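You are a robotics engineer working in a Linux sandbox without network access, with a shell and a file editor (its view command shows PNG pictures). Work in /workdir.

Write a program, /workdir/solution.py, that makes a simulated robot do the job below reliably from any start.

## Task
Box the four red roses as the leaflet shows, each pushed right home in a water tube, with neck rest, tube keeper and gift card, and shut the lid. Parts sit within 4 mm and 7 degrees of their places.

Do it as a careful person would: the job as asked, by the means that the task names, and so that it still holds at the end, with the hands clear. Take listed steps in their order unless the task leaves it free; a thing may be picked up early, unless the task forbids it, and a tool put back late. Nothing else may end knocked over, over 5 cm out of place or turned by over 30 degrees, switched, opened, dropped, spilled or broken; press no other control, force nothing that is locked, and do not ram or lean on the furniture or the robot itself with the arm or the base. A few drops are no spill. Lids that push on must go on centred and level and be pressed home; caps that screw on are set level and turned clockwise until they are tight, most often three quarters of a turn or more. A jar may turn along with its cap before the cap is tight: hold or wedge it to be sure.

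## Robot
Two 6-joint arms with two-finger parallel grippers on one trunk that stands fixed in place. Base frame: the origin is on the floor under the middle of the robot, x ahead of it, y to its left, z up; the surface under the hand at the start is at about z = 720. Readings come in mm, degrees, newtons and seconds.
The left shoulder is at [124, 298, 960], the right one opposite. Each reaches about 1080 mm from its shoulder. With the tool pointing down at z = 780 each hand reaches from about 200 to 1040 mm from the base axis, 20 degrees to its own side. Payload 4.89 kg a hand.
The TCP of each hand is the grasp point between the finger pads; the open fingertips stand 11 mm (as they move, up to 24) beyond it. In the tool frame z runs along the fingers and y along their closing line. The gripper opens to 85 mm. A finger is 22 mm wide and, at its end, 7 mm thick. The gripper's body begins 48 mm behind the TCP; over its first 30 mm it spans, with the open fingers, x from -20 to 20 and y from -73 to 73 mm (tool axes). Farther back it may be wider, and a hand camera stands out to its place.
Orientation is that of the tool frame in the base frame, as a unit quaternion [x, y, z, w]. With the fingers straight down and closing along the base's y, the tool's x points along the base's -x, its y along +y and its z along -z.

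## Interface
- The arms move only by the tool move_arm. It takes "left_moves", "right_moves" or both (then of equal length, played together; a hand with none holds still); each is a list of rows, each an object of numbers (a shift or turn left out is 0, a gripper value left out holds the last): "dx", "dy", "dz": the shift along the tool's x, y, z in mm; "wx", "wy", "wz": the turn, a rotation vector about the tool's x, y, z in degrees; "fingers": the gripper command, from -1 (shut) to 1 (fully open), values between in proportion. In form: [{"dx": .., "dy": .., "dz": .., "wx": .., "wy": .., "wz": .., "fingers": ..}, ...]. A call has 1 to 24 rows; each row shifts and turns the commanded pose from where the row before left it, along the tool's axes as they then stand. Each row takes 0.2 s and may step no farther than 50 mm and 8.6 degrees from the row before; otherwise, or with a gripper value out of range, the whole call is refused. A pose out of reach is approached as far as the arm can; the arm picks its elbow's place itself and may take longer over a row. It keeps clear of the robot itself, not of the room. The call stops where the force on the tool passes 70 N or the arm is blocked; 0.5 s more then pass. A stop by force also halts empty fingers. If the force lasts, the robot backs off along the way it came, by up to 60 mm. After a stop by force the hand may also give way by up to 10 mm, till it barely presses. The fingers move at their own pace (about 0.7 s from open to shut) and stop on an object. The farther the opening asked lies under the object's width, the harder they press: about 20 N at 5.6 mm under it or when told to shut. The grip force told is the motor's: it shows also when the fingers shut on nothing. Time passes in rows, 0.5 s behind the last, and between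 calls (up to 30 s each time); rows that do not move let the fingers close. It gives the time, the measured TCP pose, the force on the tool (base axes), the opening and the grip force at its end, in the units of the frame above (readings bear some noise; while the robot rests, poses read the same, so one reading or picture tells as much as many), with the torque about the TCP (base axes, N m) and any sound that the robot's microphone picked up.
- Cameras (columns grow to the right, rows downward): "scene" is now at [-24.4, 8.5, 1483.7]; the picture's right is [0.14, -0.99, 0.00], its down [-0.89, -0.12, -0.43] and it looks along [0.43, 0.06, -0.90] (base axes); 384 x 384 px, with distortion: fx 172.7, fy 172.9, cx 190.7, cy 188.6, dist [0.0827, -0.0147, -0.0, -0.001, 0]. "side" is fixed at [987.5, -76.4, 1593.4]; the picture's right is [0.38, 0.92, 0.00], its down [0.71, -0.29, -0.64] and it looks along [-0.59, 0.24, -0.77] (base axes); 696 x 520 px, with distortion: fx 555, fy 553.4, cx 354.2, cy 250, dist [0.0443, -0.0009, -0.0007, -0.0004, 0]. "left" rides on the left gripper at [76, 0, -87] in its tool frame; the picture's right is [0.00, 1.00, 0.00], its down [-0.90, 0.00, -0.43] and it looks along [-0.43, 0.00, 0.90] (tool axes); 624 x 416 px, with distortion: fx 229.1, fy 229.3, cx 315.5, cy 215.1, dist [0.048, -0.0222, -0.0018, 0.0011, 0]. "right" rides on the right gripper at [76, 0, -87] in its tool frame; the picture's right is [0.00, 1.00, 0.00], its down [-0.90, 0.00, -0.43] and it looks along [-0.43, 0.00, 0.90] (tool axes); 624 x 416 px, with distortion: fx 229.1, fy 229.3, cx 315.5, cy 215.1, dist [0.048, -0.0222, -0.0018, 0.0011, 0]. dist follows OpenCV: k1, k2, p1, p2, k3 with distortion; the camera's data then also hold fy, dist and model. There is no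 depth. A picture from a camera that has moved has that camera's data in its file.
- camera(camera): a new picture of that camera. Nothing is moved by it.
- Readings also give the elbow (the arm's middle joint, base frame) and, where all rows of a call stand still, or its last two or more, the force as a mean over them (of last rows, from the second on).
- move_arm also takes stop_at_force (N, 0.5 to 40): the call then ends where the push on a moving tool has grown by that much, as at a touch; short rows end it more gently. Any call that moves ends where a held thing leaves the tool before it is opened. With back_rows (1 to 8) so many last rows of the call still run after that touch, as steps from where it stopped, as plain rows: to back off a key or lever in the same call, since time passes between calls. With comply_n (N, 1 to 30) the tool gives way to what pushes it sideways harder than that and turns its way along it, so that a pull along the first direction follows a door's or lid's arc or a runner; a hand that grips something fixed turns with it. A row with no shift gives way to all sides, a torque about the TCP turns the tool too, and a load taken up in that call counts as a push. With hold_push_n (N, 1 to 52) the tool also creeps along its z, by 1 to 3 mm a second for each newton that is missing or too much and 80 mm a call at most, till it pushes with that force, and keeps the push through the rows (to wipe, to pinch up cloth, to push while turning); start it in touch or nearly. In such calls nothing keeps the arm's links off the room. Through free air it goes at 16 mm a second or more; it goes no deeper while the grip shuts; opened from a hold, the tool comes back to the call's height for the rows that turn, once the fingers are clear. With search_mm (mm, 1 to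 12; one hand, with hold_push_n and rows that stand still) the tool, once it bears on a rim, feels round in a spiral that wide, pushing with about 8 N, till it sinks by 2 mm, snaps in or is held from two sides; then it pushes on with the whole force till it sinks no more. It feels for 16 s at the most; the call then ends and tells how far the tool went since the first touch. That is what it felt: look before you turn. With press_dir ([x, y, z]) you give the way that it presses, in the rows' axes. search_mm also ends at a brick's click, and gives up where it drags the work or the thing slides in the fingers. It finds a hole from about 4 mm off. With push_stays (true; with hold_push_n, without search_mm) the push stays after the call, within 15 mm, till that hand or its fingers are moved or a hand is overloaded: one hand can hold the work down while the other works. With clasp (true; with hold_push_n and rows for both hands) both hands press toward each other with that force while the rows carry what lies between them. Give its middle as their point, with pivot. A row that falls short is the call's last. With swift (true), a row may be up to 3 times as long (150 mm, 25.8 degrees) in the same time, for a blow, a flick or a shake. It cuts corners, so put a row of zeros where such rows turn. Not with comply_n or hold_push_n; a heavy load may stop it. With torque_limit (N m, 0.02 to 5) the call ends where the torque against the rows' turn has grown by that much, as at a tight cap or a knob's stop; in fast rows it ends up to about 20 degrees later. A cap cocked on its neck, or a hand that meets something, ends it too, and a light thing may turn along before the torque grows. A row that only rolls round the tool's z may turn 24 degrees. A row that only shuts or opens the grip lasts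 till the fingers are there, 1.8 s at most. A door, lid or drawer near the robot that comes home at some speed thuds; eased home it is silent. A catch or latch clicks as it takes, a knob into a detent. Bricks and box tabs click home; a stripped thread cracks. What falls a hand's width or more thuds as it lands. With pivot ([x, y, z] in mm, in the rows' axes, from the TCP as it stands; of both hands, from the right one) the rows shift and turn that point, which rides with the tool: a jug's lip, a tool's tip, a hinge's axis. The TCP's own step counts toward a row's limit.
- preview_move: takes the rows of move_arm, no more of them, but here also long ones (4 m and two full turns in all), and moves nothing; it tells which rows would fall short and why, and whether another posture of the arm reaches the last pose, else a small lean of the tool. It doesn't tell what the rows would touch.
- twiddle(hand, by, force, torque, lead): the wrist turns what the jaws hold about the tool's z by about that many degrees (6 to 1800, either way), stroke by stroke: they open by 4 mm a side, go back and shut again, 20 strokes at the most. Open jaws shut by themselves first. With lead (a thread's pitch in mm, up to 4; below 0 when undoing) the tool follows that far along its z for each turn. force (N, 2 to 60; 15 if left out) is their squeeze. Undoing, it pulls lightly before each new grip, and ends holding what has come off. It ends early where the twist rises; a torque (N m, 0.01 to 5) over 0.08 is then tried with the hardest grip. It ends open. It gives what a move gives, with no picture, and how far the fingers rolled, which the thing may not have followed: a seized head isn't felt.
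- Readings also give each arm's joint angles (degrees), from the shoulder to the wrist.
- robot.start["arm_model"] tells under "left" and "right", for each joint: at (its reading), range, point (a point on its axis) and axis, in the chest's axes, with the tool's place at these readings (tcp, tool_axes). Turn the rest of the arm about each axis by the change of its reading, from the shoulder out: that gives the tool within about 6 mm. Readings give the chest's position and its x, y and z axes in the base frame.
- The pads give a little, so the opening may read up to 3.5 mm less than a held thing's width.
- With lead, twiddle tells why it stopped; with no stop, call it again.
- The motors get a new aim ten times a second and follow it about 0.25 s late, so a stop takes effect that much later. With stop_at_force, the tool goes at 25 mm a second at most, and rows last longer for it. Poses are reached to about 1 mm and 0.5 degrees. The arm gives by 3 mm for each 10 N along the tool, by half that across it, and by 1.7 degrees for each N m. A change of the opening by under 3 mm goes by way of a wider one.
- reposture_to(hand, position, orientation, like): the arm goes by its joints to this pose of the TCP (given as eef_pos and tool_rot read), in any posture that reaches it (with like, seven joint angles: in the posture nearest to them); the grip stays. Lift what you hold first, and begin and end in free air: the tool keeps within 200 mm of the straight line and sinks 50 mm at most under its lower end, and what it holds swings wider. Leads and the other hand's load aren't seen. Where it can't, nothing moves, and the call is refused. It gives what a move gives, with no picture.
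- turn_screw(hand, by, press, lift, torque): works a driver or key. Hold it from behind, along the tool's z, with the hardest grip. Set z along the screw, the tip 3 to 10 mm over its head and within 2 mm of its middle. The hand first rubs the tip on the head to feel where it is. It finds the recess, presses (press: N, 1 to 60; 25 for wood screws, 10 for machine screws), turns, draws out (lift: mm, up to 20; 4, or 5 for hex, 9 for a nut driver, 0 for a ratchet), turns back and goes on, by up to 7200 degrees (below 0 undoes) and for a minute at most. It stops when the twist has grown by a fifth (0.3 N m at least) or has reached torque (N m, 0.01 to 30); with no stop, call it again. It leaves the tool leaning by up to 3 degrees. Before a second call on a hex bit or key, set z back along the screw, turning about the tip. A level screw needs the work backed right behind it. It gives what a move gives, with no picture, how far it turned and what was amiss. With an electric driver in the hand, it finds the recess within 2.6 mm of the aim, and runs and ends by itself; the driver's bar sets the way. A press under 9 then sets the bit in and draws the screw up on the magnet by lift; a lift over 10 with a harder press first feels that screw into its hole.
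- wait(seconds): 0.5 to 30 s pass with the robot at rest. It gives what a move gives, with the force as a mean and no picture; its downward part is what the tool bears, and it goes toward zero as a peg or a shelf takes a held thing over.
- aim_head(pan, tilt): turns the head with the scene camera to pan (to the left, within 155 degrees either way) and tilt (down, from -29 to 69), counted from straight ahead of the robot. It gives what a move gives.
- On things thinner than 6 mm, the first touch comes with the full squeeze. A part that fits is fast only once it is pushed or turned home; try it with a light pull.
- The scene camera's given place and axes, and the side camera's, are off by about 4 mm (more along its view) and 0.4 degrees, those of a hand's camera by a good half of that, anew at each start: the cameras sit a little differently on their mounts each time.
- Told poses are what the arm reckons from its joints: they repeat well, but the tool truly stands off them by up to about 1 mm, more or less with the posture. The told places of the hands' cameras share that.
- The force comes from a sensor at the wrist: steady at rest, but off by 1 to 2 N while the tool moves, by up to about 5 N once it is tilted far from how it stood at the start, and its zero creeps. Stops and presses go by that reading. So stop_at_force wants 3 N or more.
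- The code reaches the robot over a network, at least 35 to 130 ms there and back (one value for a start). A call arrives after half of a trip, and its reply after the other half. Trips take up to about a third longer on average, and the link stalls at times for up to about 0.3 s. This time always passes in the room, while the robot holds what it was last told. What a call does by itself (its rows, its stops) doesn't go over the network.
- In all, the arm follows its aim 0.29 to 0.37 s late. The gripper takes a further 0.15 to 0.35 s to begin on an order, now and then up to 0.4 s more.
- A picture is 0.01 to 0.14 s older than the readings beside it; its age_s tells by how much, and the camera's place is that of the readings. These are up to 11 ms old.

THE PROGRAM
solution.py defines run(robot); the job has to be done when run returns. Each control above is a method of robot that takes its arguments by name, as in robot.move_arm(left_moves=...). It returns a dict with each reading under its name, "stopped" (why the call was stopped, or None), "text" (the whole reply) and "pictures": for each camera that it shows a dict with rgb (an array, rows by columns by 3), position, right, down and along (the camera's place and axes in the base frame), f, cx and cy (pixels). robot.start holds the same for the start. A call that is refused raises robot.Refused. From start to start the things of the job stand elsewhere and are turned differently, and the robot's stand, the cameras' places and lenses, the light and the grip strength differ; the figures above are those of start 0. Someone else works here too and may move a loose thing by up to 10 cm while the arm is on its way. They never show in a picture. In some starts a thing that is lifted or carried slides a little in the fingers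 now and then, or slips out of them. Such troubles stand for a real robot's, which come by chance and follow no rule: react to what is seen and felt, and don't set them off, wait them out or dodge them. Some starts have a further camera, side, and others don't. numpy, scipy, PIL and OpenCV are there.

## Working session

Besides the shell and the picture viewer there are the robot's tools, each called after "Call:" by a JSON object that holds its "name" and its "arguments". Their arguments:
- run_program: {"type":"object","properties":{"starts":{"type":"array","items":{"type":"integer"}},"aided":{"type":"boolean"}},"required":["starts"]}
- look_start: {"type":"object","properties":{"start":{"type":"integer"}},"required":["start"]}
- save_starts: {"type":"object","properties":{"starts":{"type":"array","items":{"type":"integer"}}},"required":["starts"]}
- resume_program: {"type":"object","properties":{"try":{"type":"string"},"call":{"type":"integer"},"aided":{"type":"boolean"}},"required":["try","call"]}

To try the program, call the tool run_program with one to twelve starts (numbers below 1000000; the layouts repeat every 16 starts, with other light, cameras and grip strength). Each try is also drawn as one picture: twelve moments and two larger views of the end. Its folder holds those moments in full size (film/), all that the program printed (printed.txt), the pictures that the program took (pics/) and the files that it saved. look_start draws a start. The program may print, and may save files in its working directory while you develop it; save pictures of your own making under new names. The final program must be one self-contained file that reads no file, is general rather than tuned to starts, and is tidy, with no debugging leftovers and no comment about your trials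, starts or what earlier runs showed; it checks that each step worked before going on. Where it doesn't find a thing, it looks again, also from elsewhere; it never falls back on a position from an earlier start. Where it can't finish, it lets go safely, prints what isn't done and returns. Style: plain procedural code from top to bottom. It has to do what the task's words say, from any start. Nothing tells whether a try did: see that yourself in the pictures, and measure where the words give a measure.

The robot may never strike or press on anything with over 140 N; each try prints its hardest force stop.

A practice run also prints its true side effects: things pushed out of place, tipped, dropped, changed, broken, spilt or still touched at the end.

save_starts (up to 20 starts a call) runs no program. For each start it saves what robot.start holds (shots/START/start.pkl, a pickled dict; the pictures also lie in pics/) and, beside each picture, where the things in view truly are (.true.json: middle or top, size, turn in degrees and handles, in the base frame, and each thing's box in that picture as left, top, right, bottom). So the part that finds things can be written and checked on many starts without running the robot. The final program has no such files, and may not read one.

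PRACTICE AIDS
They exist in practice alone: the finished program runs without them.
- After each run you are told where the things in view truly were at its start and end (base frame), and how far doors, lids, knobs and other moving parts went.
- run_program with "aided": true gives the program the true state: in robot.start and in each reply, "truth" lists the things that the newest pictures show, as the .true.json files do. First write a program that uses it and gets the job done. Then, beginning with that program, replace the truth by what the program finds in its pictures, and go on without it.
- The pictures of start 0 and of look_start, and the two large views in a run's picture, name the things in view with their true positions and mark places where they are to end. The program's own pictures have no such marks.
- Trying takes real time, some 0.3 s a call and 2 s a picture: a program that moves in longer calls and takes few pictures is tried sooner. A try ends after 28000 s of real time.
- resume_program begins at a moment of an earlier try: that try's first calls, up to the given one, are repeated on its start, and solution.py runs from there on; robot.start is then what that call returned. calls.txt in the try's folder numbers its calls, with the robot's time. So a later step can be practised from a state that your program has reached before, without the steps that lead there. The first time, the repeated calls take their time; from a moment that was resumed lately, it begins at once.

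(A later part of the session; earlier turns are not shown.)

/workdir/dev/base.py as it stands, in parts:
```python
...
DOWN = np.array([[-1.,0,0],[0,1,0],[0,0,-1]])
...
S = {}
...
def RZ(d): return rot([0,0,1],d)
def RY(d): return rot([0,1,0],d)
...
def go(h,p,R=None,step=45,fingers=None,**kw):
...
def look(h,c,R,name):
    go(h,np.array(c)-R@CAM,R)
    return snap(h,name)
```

Call:
{"name": "run_program", "arguments": {"starts": [0], "aided": true}}

```text
start 0: the program ran to its end; ended at 24 s after 24 calls; force stops 0; side effects: none; picture: runs/002_start0/film.png
truly, at the start (base frame, mm): long rose box middle [368.0, 111.0, 752.0], turned -91.0 degrees; neck rest middle [187.0, 182.0, 745.0], turned -99.0 degrees; tube keeper middle [222.0, 177.0, 753.0], turned -99.0 degrees; gift card middle [182.0, 23.0, 753.0], turned -81.0 degrees; water tube middle [264.0, 358.0, 766.0], turned -83.0 degrees; water tube middle [310.0, 363.0, 766.0], turned -83.0 degrees; water tube middle [356.0, 368.0, 766.0], turned -83.0 degrees; water tube middle [401.0, 373.0, 766.0], turned -83.0 degrees; long red rose middle [332.0, -114.0, 733.0], turned 0.0 degrees; short red rose middle [297.0, -157.0, 734.0], turned 0.0 degrees; long red rose middle [332.0, -200.0, 733.0], turned 0.0 degrees; short red rose middle [297.0, -243.0, 734.0], turned 0.0 degrees; rose box leaflet middle [638.0, 80.0, 853.0], turned -95.0 degrees; rose box lid middle [486.0, 109.0, 863.0], turned to 112.0 degrees (shut 0.0, open 112.0); tube rack middle [333.0, 366.0, 738.0], turned -83.0 degrees
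truly, at the end (base frame, mm): long rose box middle [313.0, 65.0, 752.0], turned -90.0 degrees; neck rest middle [176.0, 181.0, 745.0], turned -89.0 degrees; tube keeper middle [212.0, 181.0, 753.0], turned -89.0 degrees; gift card middle [182.0, 23.0, 753.0], turned -81.0 degrees; water tube middle [264.0, 359.0, 766.0], turned -84.0 degrees; water tube middle [310.0, 364.0, 766.0], turned -84.0 degrees; water tube middle [355.0, 369.0, 766.0], turned -84.0 degrees; water tube middle [401.0, 373.0, 766.0], turned -84.0 degrees; long red rose middle [330.0, -180.0, 733.0], turned 3.0 degrees; short red rose middle [293.0, -199.0, 734.0], turned 27.0 degrees; long red rose middle [331.0, -220.0, 735.0], turned 83.0 degrees; short red rose middle [296.0, -248.0, 734.0], turned 2.0 degrees; tube rack middle [333.0, 366.0, 738.0], turned -84.0 degrees; rose box lid middle [312.0, 65.0, 786.0], turned to -0.0 degrees (shut 0.0, open 112.0); slotted block middle [194.0, 181.0, 729.0], turned -90.0 degrees; card holder middle [185.0, 23.0, 728.0], turned -81.0 degrees
truly, parts that move: rose box lid turns from 0 (shut) to 112 (open) degrees: 112 at the start, -0 to 112 on the way, -0 at the end
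], 'size': [60.0, 190.0, 36.0], 'yaw': -83.0, 'tilt': 0, 'foot_top_z': [720.0, 756.0]}]
left go [ 400.  450. 1100.] err [ 0.3 -0.3 -0.5] 0.2 None [0.6, -0.3, -0.2] [-28.1, -24.8, 0.0, 115.5, 90.8, 89.9, -28.1] 1.7
right go [ 400. -300. 1100.] err [-0.1 -0.4  0. ] 0.36 None [0.5, 0.4, -0.5] [-2.5, -21.9, 0.0, 113.8, 92.2, 89.9, -2.6] 3.8
left go [ 525.6  100.  1013.3] err [-0.   0.6 -0.3] 0.36 None [1.3, 0.3, 0.2] [25.3, 4.1, 0.0, 115.0, 141.9, 100.6, 23.5] 6.5
clock: 6.5
left_eef_pos: [525.6, 100.6, 1013.0]
left_tool_rot: [-0.003, 0.976, 0.001, 0.216]
left_force: [1.3, 0.3, 0.2]
left_moment: [-0.07, 0.16, 0.0]
left_finger_gap: 85.1
left_grasp_force: 0.1
left_joint angles: [25.3, 4.1, 0.0, 115.0, 141.9, 100.6, 23.5]
left_elbow: [85.0, 401.1, 1383.9]
right_eef_pos: [400.1, -300.3, 1100.0]
right_tool_rot: [-0.001, 1.0, 0.0, 0.0]
right_force: [0.3, 0.0, 0.2]
right_moment: [0.01, 0.03, 0.02]
right_finger_gap: 85.1
right_grasp_force: 0.1
right_joint angles: [-2.4, -21.7, 0.0, 113.6, 91.9, 90.0, -2.5]
right_elbow: [-96.9, -406.0, 1355.0]
left joints allow a turn about the tool's z of: [190.0, -150.0]
chest position: [-0.1, -0.2, 960.1]
chest axes: [[1.0, -0.0001, 0.0], [0.0001, 1.0, 0.0], [0.0, 0.0, 1.0]]
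head pan, tilt: [7.9, 64.2] dict_keys([])
left go [ 562.2  190.  1002.3] err [0.3 0.2 0.4] 0.31 None [1.5, 0.2, -0.8] [14.1, 2.1, 0.0, 125.7, 162.1, 97.9, 11.4] 7.8
left go [ 562.2    0.  1002.3] err [-0.2 -0.4 -0.6] 0.17 None [1.2, 1.3, -0.4] [35.3, 17.2, 0.0, 106.3, 153.2, 109.5, 30.2] 9.6
left go [514.1 190.  912.2] err [ 0.8 -0.5  3.6] 0.88 None [4.5, -4.2, 7.4] [16.5, 10.6, 0.0, 139.5, 189.2, 100.0, 13.3] 11.4
left go [514.1  80.  912.2] err [-0.6  1.8 -4.2] 0.99 None [1.7, 2.9, 2.1] [31.7, 18.5, 0.0, 128.0, 181.6, 110.4, 24.8] 12.8
left go [514.1 -20.  912.2] err [-0.3 -1.   0.4] 0.38 None [2.7, 3.5, 1.8] [41.2, 24.8, 0.0, 115.3, 172.4, 114.8, 33.5] 14.1
left go [376. 110. 933.] err [-0.6 -0.4 -0.9] 0.5 None [0.5, -0.3, -0.1] [26.8, -1.3, 0.0, 123.9, 122.8, 89.8, 27.1] 16.1
left go [366. 220. 833.] err [0.3 0.6 0. ] 0.32 None [0.3, 0.2, 0.1] [11.5, 0.0, 0.0, 142.1, 142.0, 90.0, 11.3] 17.6
left go [366.  20. 833.] err [ 0.4 -0.7 -0.5] 0.53 None [0.2, 0.8, 0.0] [37.4, 17.1, 0.0, 120.8, 137.5, 90.3, 37.1] 19.4
left go [366. 360. 853.] err [-1.9  0.5 -1.7] 0.58 None [0.2, -0.2, -0.3] [-15.0, -13.1, 0.0, 148.9, 136.0, 89.5, -14.9] 21.8
right go [ 346. -180.  873.] err [-0.9  0.  -0.3] 0.28 None [0.1, -0.1, -0.2] [19.1, -5.0, 0.0, 138.2, 133.0, 90.2, 19.0] 23.8
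```

```bash
cd /workdir; ls runs/002_start0 runs/002_start0/*/; cat runs/002_start0/calls.txt | head; python3 -c "
import cv2,pickle,numpy as np
for n in ['a1','a2','a3']:
    im=pickle.load(open(f'runs/002_start0/{n}.pkl','rb'))['pic']['rgb'][::-1,::-1,::-1]
    cv2.imwrite(f'pics/{n}.png',cv2.resize(im,None,fx=2.5,fy=2.5,interpolation=cv2.INTER_CUBIC))
"
```

```text
runs/002_start0:
a1.pkl
a10.pkl
a11.pkl
a2.pkl
a3.pkl
a4.pkl
a5.pkl
a6.pkl
a7.pkl
a8.pkl
a9.pkl
calls.txt
film
film.png
pics
printed.txt
solution.py

runs/002_start0/film/:
00_0s.png
01_0s.png
02_6s.png
03_6s.png
04_6s.png
05_13s.png
06_13s.png
07_19s.png
08_19s.png
09_19s.png
10_24s.png
11_24s.png

runs/002_start0/pics/:
000_left.json
000_left.png
000_right.json
000_right.png
000_scene.json
000_scene.png
000_side.json
000_side.png
005_left.json
005_left.png
007_left.json
007_left.png
009_left.json
009_left.png
011_left.json
011_left.png
014_left.json
014_left.png
016_left.json
016_left.png
018_left.json
018_left.png
020_left.json
020_left.png
023_left.json
023_left.png
025_left.json
025_left.png
027_right.json
027_right.png
1 1.7 s move_arm
2 3.8 s move_arm
3 6.5 s move_arm
4 6.5 s camera
5 7.8 s move_arm
6 7.9 s camera
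7 9.6 s move_arm
8 9.7 s camera
9 11.4 s move_arm
10 11.4 s camera
```

View /workdir/pics/a2.png

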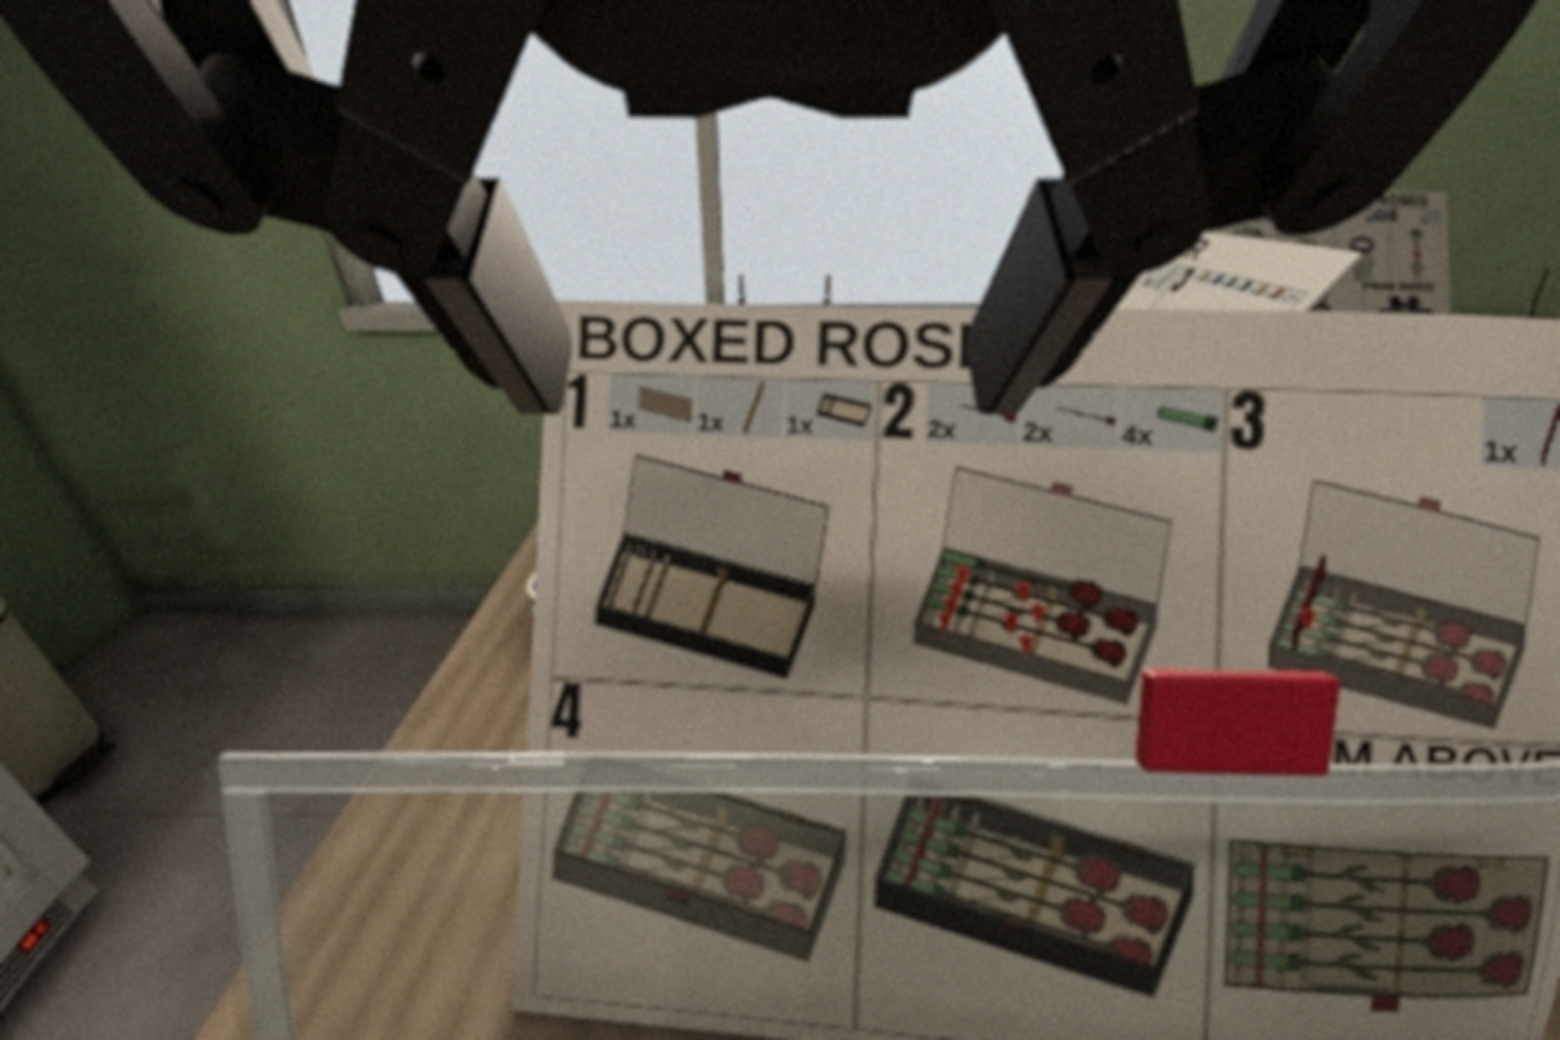

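View /workdir/runs/002_start0/film.png

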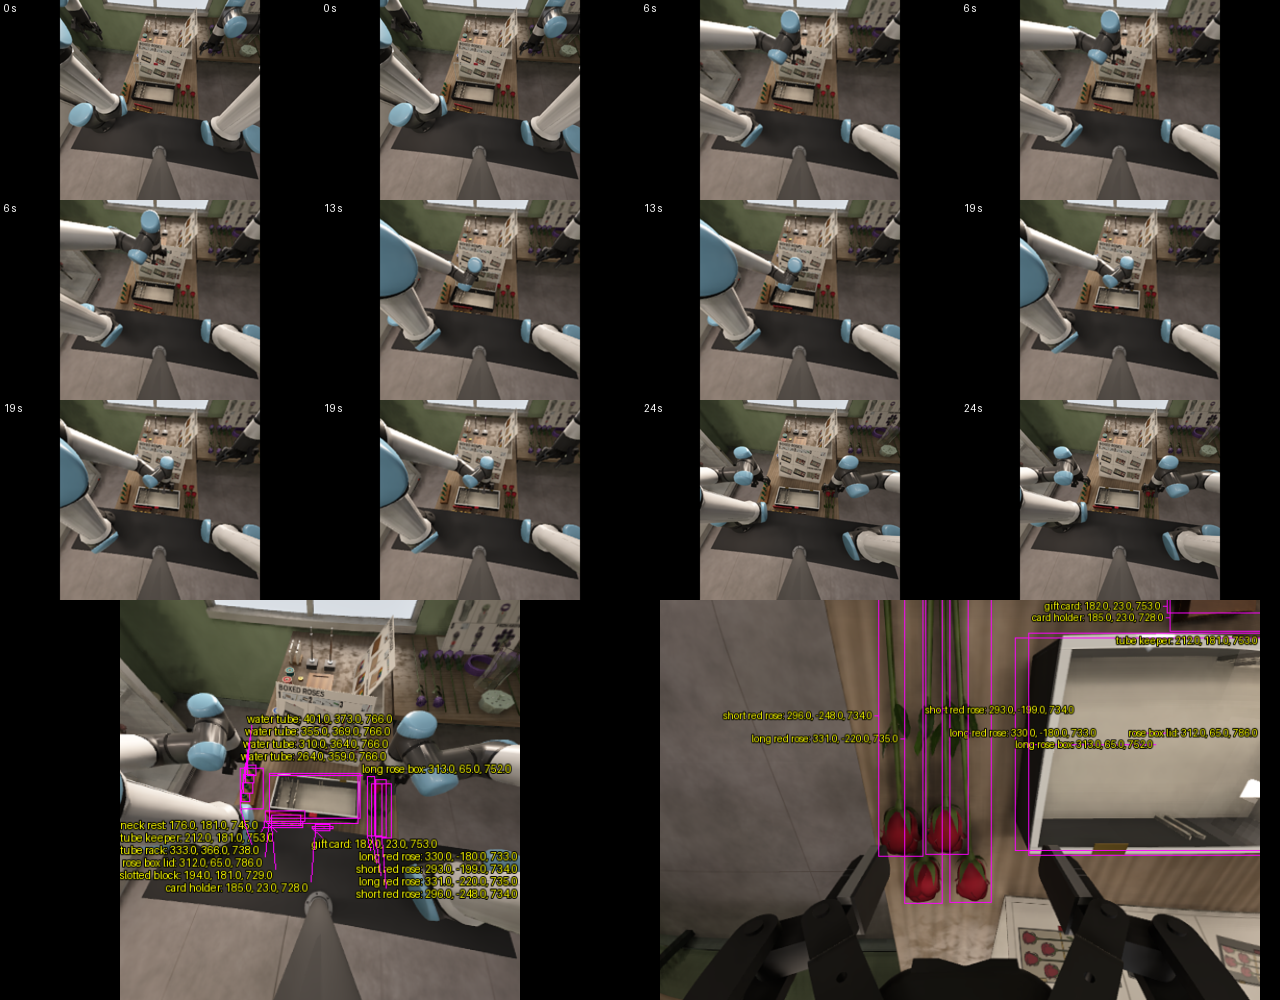

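```bash
cd /workdir; cat runs/002_start0/calls.txt | tail -8; cat > dev/e1.py <<'E'
def run(robot):
    S['robot']=robot;S['r']=robot.start
    go('right',[350,-350,1000])
    go('left',[400,200,1000])
    R=RZ(-5)@RY(-35)@DOWN
    for i,y in enumerate([210,80,-50]):
        look('left',[468+(y-80)*0.087,y,985],R,'b%d'%i)
    go('left',[480,-50,950])
    for i,y in enumerate([-50,80,210]):
        look('left',[418+(y-80)*0.087,y,880],R,'c%d'%i)
E
cat dev/base.py dev/e1.py > solution.py
```

```text
17 17.6 s move_arm
18 17.7 s camera
19 19.4 s move_arm
20 19.5 s camera
21 21.8 s move_arm
22 21.9 s camera
23 23.8 s move_arm
24 23.8 s camera
```

Call:
{"name": "resume_program", "arguments": {"try": "runs/002_start0", "call": 23, "aided": true}}

```text
start 0: the program ran to its end; ended at 37 s after 15 calls; force stops 0; side effects: none; picture: runs/003_start0/film.png
truly, at the start (base frame, mm): long rose box middle [368.0, 111.0, 752.0], turned -91.0 degrees; neck rest middle [187.0, 182.0, 745.0], turned -99.0 degrees; tube keeper middle [222.0, 177.0, 753.0], turned -99.0 degrees; gift card middle [182.0, 23.0, 753.0], turned -81.0 degrees; water tube middle [264.0, 358.0, 766.0], turned -83.0 degrees; water tube middle [310.0, 363.0, 766.0], turned -83.0 degrees; water tube middle [356.0, 368.0, 766.0], turned -83.0 degrees; water tube middle [401.0, 373.0, 766.0], turned -83.0 degrees; long red rose middle [332.0, -114.0, 733.0], turned 0.0 degrees; short red rose middle [297.0, -157.0, 734.0], turned 0.0 degrees; long red rose middle [332.0, -200.0, 733.0], turned 0.0 degrees; short red rose middle [297.0, -243.0, 734.0], turned 0.0 degrees; rose box leaflet middle [638.0, 80.0, 853.0], turned -95.0 degrees; rose box lid middle [486.0, 109.0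, 863.0], turned to 112.0 degrees (shut 0.0, open 112.0); tube rack middle [333.0, 366.0, 738.0], turned -83.0 degrees
truly, at the end (base frame, mm): long rose box middle [313.0, 65.0, 752.0], turned -90.0 degrees; neck rest middle [176.0, 181.0, 745.0], turned -89.0 degrees; tube keeper middle [212.0, 181.0, 753.0], turned -89.0 degrees; gift card middle [182.0, 23.0, 753.0], turned -81.0 degrees; water tube middle [264.0, 359.0, 766.0], turned -84.0 degrees; water tube middle [310.0, 364.0, 766.0], turned -84.0 degrees; water tube middle [355.0, 369.0, 766.0], turned -84.0 degrees; water tube middle [401.0, 373.0, 766.0], turned -84.0 degrees; long red rose middle [330.0, -180.0, 733.0], turned 3.0 degrees; short red rose middle [293.0, -199.0, 734.0], turned 27.0 degrees; long red rose middle [331.0, -220.0, 735.0], turned 83.0 degrees; short red rose middle [296.0, -248.0, 734.0], turned 2.0 degrees; rose box leaflet middle [638.0, 80.0, 853.0], turned -95.0 degrees; rose box lid middle [312.0, 65.0, 786.0], turned to -0.0 degrees (shut 0.0, open 112.0); tube rack middle [333.0, 366.0, 738.0], turned -84.0 degrees; satin reel middle [818.0, 175.0, 733.0], turned -180.0 degrees
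truly, parts that move: rose box lid turns from 0 (shut) to 112 (open) degrees: 112 at the start, -0 to 112 on the way, -0 at the end
right go [ 350. -350. 1000.] err [-0.9  0.  -0.5] 0.57 None [0.3, 0.3, -0.1] [-13.4, -30.9, 0.0, 133.2, 102.3, 89.7, -13.5] 25.4
left go [ 400.  200. 1000.] err [ 0.   0.6 -0.1] 0.23 None [0.4, 0.5, -0.5] [13.6, -11.8, 0.0, 121.9, 110.3, 90.2, 13.8] 27.2
left go [591.  200.2 957.3] err [ 1.2  0.4 -0.1] 0.75 None [1.3, 0.6, -0.8] [10.1, 9.2, 0.0, 126.2, 169.7, 92.6, 4.6] 28.9
left go [579.7  70.2 957.3] err [-0.7 -0.5 -0.6] 0.47 None [1.1, 0.0, -0.2] [26.5, 16.6, 0.0, 116.6, 166.6, 102.4, 17.7] 30.2
left go [568.4 -59.8 957.3] err [ 0.1 -0.1  0.3] 0.4 None [1.6, 0.4, -0.1] [38.7, 25.6, 0.0, 101.6, 157.0, 108.6, 28.7] 31.6
left go [480. -50. 950.] err [ 0.1  0.9 -0.2] 0.44 None [2.2, 0.1, -0.6] [43.9, 19.2, 0.0, 112.6, 160.4, 111.0, 33.4] 32.8
left go [518.4 -59.8 852.3] err [ 0.4 -0.4  0.4] 0.22 None [1.4, 0.3, 0.1] [41.9, 32.9, 0.0, 110.6, 172.7, 110.2, 31.8] 34.1
left go [529.7  70.2 852.3] err [-0.  -0.4  0.6] 0.26 None [2.2, 0.0, -0.3] [29.1, 25.8, 0.0, 126.2, 184.7, 103.6, 19.9] 35.5
left go [541.  200.2 852.3] err [-0.3  0.3  0.2] 0.28 None [1.8, 0.5, -0.4] [11.6, 20.7, 0.0, 137.7, 193.4, 93.7, 5.2] 36.9
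```

```bash
cd /workdir; python3 -c "
import cv2,pickle,numpy as np
o=[]
for n in ['b0','b1','b2','c2','c1','c0']:
    im=pickle.load(open(f'runs/003_start0/{n}.pkl','rb'))['pic']['rgb'][::-1,::-1,::-1][150:416,170:450]
    im=np.clip(im*1.4,0,255).astype(np.uint8)
    o.append(cv2.resize(im,None,fx=2.4,fy=2.4,interpolation=cv2.INTER_CUBIC))
cv2.imwrite('pics/leaf.png',np.vstack([np.hstack(o[:3]),np.hstack(o[3:])]))
"
```

```text
(no output)
```

View /workdir/pics/leaf.png

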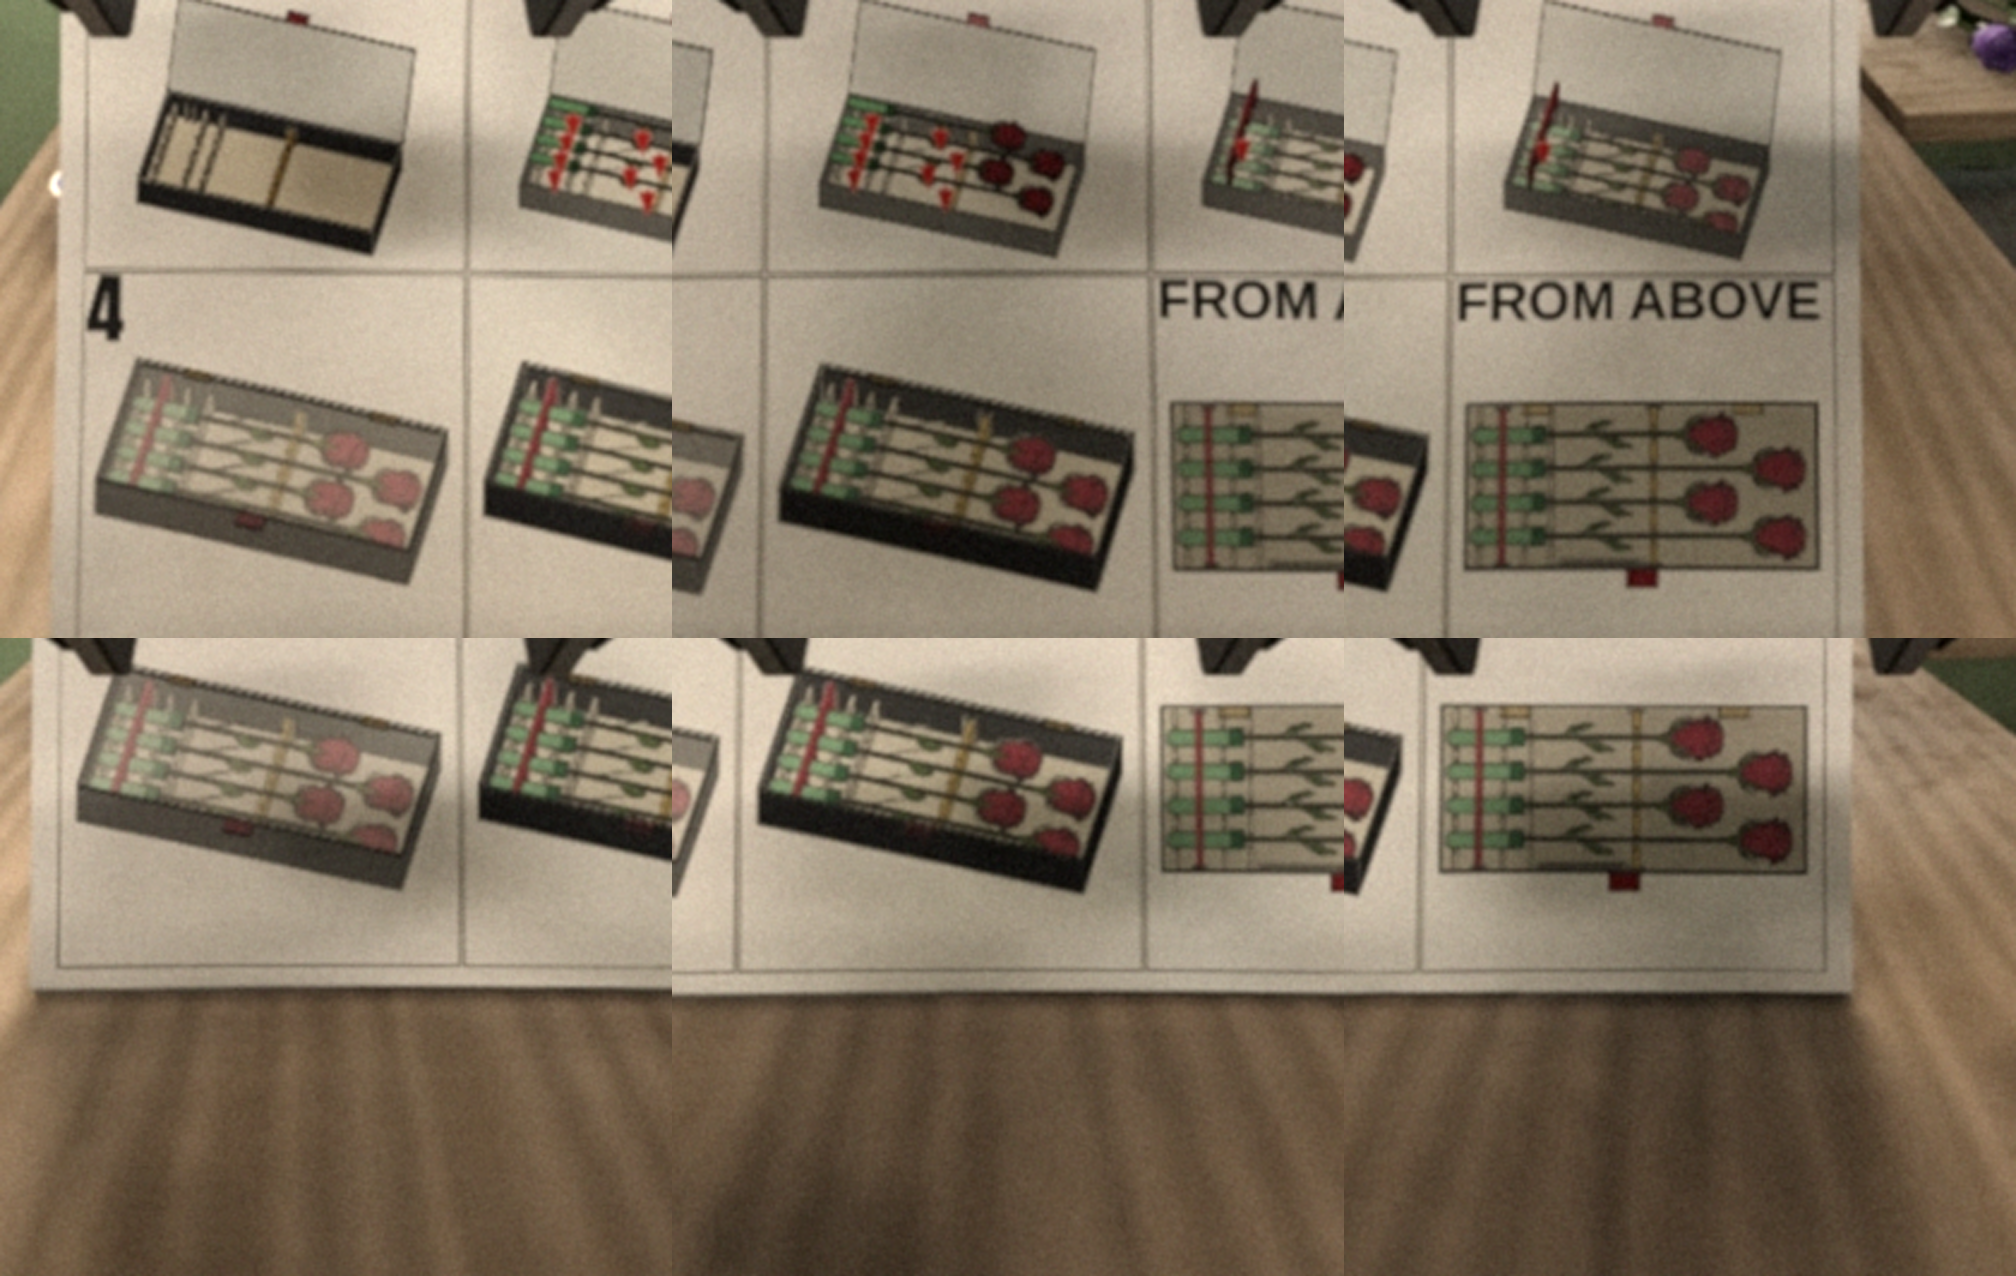

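```bash
cd /workdir; cat > dev/e1.py <<'E'
def run(robot):
    S['robot']=robot;S['r']=robot.start
    go('left',[400,450,1100]);go('right',[400,-300,1100])
    look('left',[260,110,1080],DOWN,'a0')
    look('left',[270,230,930],DOWN,'a1')
    look('left',[270,120,930],DOWN,'a2')
    look('left',[270,0,930],DOWN,'a3')
    # camera on the right of the hand, looking along +y
    go('left',[340,150,950],RZ(90)@DOWN)
    look('left',[345,130,910],RZ(90)@DOWN,'a4')
    look('left',[345,40,910],RZ(90)@DOWN,'a5')
    look('left',[200,90,900],RZ(90)@DOWN,'a6')
    look('left',[200,-60,900],RZ(90)@DOWN,'a7')
    go('left',[300,200,950])
    look('left',[333,270,920],RZ(90)@DOWN,'a8')
    go('left',[340,200,950],RZ(180)@DOWN)
    look('left',[400,150,920],RZ(180)@DOWN,'a9')
    look('left',[300,180,900],RZ(180)@DOWN,'a10')
    look('left',[270,30,900],RZ(180)@DOWN,'a11')
    go('left',[340,300,1000],RZ(90)@DOWN)
    look('right',[250,-180,1000],DOWN,'a12')
    look('right',[330,-180,880],DOWN,'a13')
    look('right',[180,-180,880],DOWN,'a14')
E
cat dev/base.py dev/e1.py > solution.py
cat > dev/mont.py <<'E'
import cv2,pickle,numpy as np,sys
def load(d,n): return pickle.load(open(f'/workdir/runs/{d}/{n}.pkl','rb'))
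def mont(d,names,out,cols=2,sc=1.6,gain=1.3,crop=None,flip=True):
    o=[]
    for n in names:
        im=load(d,n)['pic']['rgb'][:,:,::-1]
        if flip: im=im[::-1,::-1]
        if crop: im=im[crop[1]:crop[3],crop[0]:crop[2]]
        im=np.clip(255*(im/255*gain)**0.8,0,255).astype(np.uint8)
        im=cv2.resize(im,None,fx=sc,fy=sc,interpolation=cv2.INTER_CUBIC)
        cv2.putText(im,n,(5,20),0,0.7,(0,255,255),2)
        o.append(im)
    while len(o)%cols:o.append(o[0]*0)
    cv2.imwrite('/workdir/pics/'+out+'.png',np.vstack([np.hstack(o[i:i+cols]) for i in range(0,len(o),cols)]))
E
```

```text
(no output)
```

Call:
{"name": "run_program", "arguments": {"starts": [0], "aided": true}}

```text
start 0: the program ran to its end; ended at 37 s after 36 calls; force stops 0; side effects: none; picture: runs/004_start0/film.png
truly, at the start (base frame, mm): long rose box middle [368.0, 111.0, 752.0], turned -91.0 degrees; neck rest middle [187.0, 182.0, 745.0], turned -99.0 degrees; tube keeper middle [222.0, 177.0, 753.0], turned -99.0 degrees; gift card middle [182.0, 23.0, 753.0], turned -81.0 degrees; water tube middle [264.0, 358.0, 766.0], turned -83.0 degrees; water tube middle [310.0, 363.0, 766.0], turned -83.0 degrees; water tube middle [356.0, 368.0, 766.0], turned -83.0 degrees; water tube middle [401.0, 373.0, 766.0], turned -83.0 degrees; long red rose middle [332.0, -114.0, 733.0], turned 0.0 degrees; short red rose middle [297.0, -157.0, 734.0], turned 0.0 degrees; long red rose middle [332.0, -200.0, 733.0], turned 0.0 degrees; short red rose middle [297.0, -243.0, 734.0], turned 0.0 degrees; rose box leaflet middle [638.0, 80.0, 853.0], turned -95.0 degrees; rose box lid middle [486.0, 109.0, 863.0], turned to 112.0 degrees (shut 0.0, open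 112.0); tube rack middle [333.0, 366.0, 738.0], turned -83.0 degrees
truly, at the end (base frame, mm): long rose box middle [368.0, 111.0, 752.0], turned -91.0 degrees; neck rest middle [187.0, 182.0, 745.0], turned -99.0 degrees; tube keeper middle [222.0, 177.0, 753.0], turned -99.0 degrees; gift card middle [182.0, 23.0, 753.0], turned -81.0 degrees; water tube middle [264.0, 358.0, 766.0], turned -83.0 degrees; water tube middle [310.0, 363.0, 766.0], turned -83.0 degrees; water tube middle [356.0, 368.0, 766.0], turned -83.0 degrees; water tube middle [401.0, 373.0, 766.0], turned -83.0 degrees; long red rose middle [332.0, -114.0, 733.0], turned 0.0 degrees; short red rose middle [297.0, -157.0, 734.0], turned 0.0 degrees; long red rose middle [332.0, -200.0, 733.0], turned 0.0 degrees; short red rose middle [297.0, -243.0, 734.0], turned 0.0 degrees; card holder middle [185.0, 23.0, 728.0], turned -81.0 degrees; tube rack middle [333.0, 366.0, 738.0], turned -83.0 degrees; rose box lid middle [486.0, 109.0, 863.0], turned to 112.0 degrees (shut 0.0, open 112.0); slotted block middle [205.0, 180.0, 729.0], turned -99.0 degrees
truly, parts that move: rose box lid turns from 0 (shut) to 112 (open) degrees: 112 at the start, 112 to 112 on the way, 112 at the end
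 90.6, 89.9, -28.1] 1.7
right go [ 400. -300. 1100.] err [ 0.  -0.2 -0.2] 0.36 None [0.2, 0.2, -0.3] [-2.5, -21.9, 0.0, 113.8, 92.2, 89.9, -2.6] 3.8
left go [336. 110. 993.] err [-0.7 -0.2 -0.5] 0.38 None [0.5, 0.3, 0.7] [29.7, -9.6, 0.0, 121.2, 111.4, 90.2, 29.7] 6.3
left go [346. 230. 843.] err [ 1.   0.  -0.9] 0.47 None [0.2, -0.6, 0.3] [10.3, -5.2, 0.0, 144.9, 140.0, 89.6, 10.2] 8.1
left go [346. 120. 843.] err [-0.2 -0.5 -0.4] 0.41 None [0.5, 1.2, 0.1] [27.8, 5.2, 0.0, 134.4, 139.7, 90.3, 27.8] 9.5
left go [346.   0. 843.] err [-0.4 -0.4  0.2] 0.41 None [-0.1, -0.1, -0.6] [40.5, 16.3, 0.0, 119.7, 135.7, 90.0, 40.5] 10.8
left go [340. 150. 950.] err [ 0.2  1.8 -0.7] 0.61 None [0.6, -0.4, -0.4] [23.3, -11.4, 0.0, 129.7, 118.8, 89.6, 113.2] 14.0
left go [345. 206. 823.] err [-0.7 -0.4  1. ] 0.41 None [0.5, -0.3, 0.2] [14.8, 0.3, 0.0, 144.1, 144.2, 89.9, 105.1] 15.8
left go [345. 116. 823.] err [-0.3 -0.5 -0.7] 0.67 None [0.6, 0.4, -0.5] [28.5, 8.6, 0.0, 135.1, 143.7, 90.6, 118.3] 16.9
left go [200. 166. 813.] err [-0.2  0.4  0.4] 0.44 None [0.6, -0.2, 0.2] [33.2, -8.6, 0.0, 154.7, 146.2, 89.6, 123.0] 18.5
left go [200.  16. 813.] err [ 1.1  0.1 -0.7] 0.58 None [0.1, 0.7, 0.0] [52.7, 11.4, 0.0, 133.7, 144.7, 90.3, 142.9] 20.1
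left go [300. 200. 950.] err [ 0.7  0.2 -1.2] 0.67 None [0.3, -0.4, 0.4] [17.9, -22.1, 0.0, 136.6, 114.5, 89.8, 108.2] 22.0
left go [333. 346. 833.] err [0.2 1.1 0.3] 0.28 None [0.6, -0.5, 0.3] [-13.4, -14.7, 0.0, 153.6, 138.6, 89.9, 76.8] 23.7
left go [340. 200. 950.] err [ -2.   26.5 -21.2] 16.44 None [0.4, 0.5, 0.2] [11.7, -17.8, 0.0, 137.5, 120.0, 90.2, 175.2] 26.5
left go [324. 150. 833.] err [14.3 75.6 93.7] 16.55 None [0.6, 0.3, 0.0] [11.8, -17.5, 0.0, 137.6, 120.4, 90.2, 175.3] 27.4
left go [224. 180. 813.] err [112.5  46.1 110.7] 16.22 None [0.2, -0.1, -0.2] [11.3, -17.6, 0.0, 138.2, 120.6, 89.6, 175.2] 28.4
left go [194.  30. 813.] err [140.4 196.  109.6] 16.22 None [0.8, 0.2, 0.1] [11.4, -17.8, 0.0, 138.5, 120.8, 89.5, 175.3] 29.4
left go [ 340.  300. 1000.] err [ 0.1 -0.5  0.2] 0.11 None [0.4, -0.4, -0.3] [-2.7, -29.3, 0.0, 132.4, 103.2, 90.1, 87.3] 32.1
right go [ 326. -180.  913.] err [-0.8  0.  -0.2] 0.26 None [0.4, -0.6, 0.1] [20.3, -12.5, 0.0, 136.6, 124.0, 90.1, 20.2] 34.0
right go [ 406. -180.  793.] err [0.4 0.3 0.1] 0.26 None [-0.4, 0.1, 0.5] [16.2, 13.7, 0.0, 135.7, 149.2, 90.0, 16.1] 35.6
right go [ 256. -180.  793.] err [-0.3  0.7 -0.5] 0.49 None [0.8, 0.0, 0.1] [25.4, 0.6, 0.0, 153.0, 153.9, 90.1, 25.8] 37.2
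```

```bash
cd /workdir/dev; python3 -c "
from mont import *
mont('004_start0',['a0','a1','a3','a4'],'m1')
mont('004_start0',['a5','a6','a7','a8'],'m2')
mont('004_start0',['a9','a12','a13','a14'],'m3')
"
```

```text
(no output)
```

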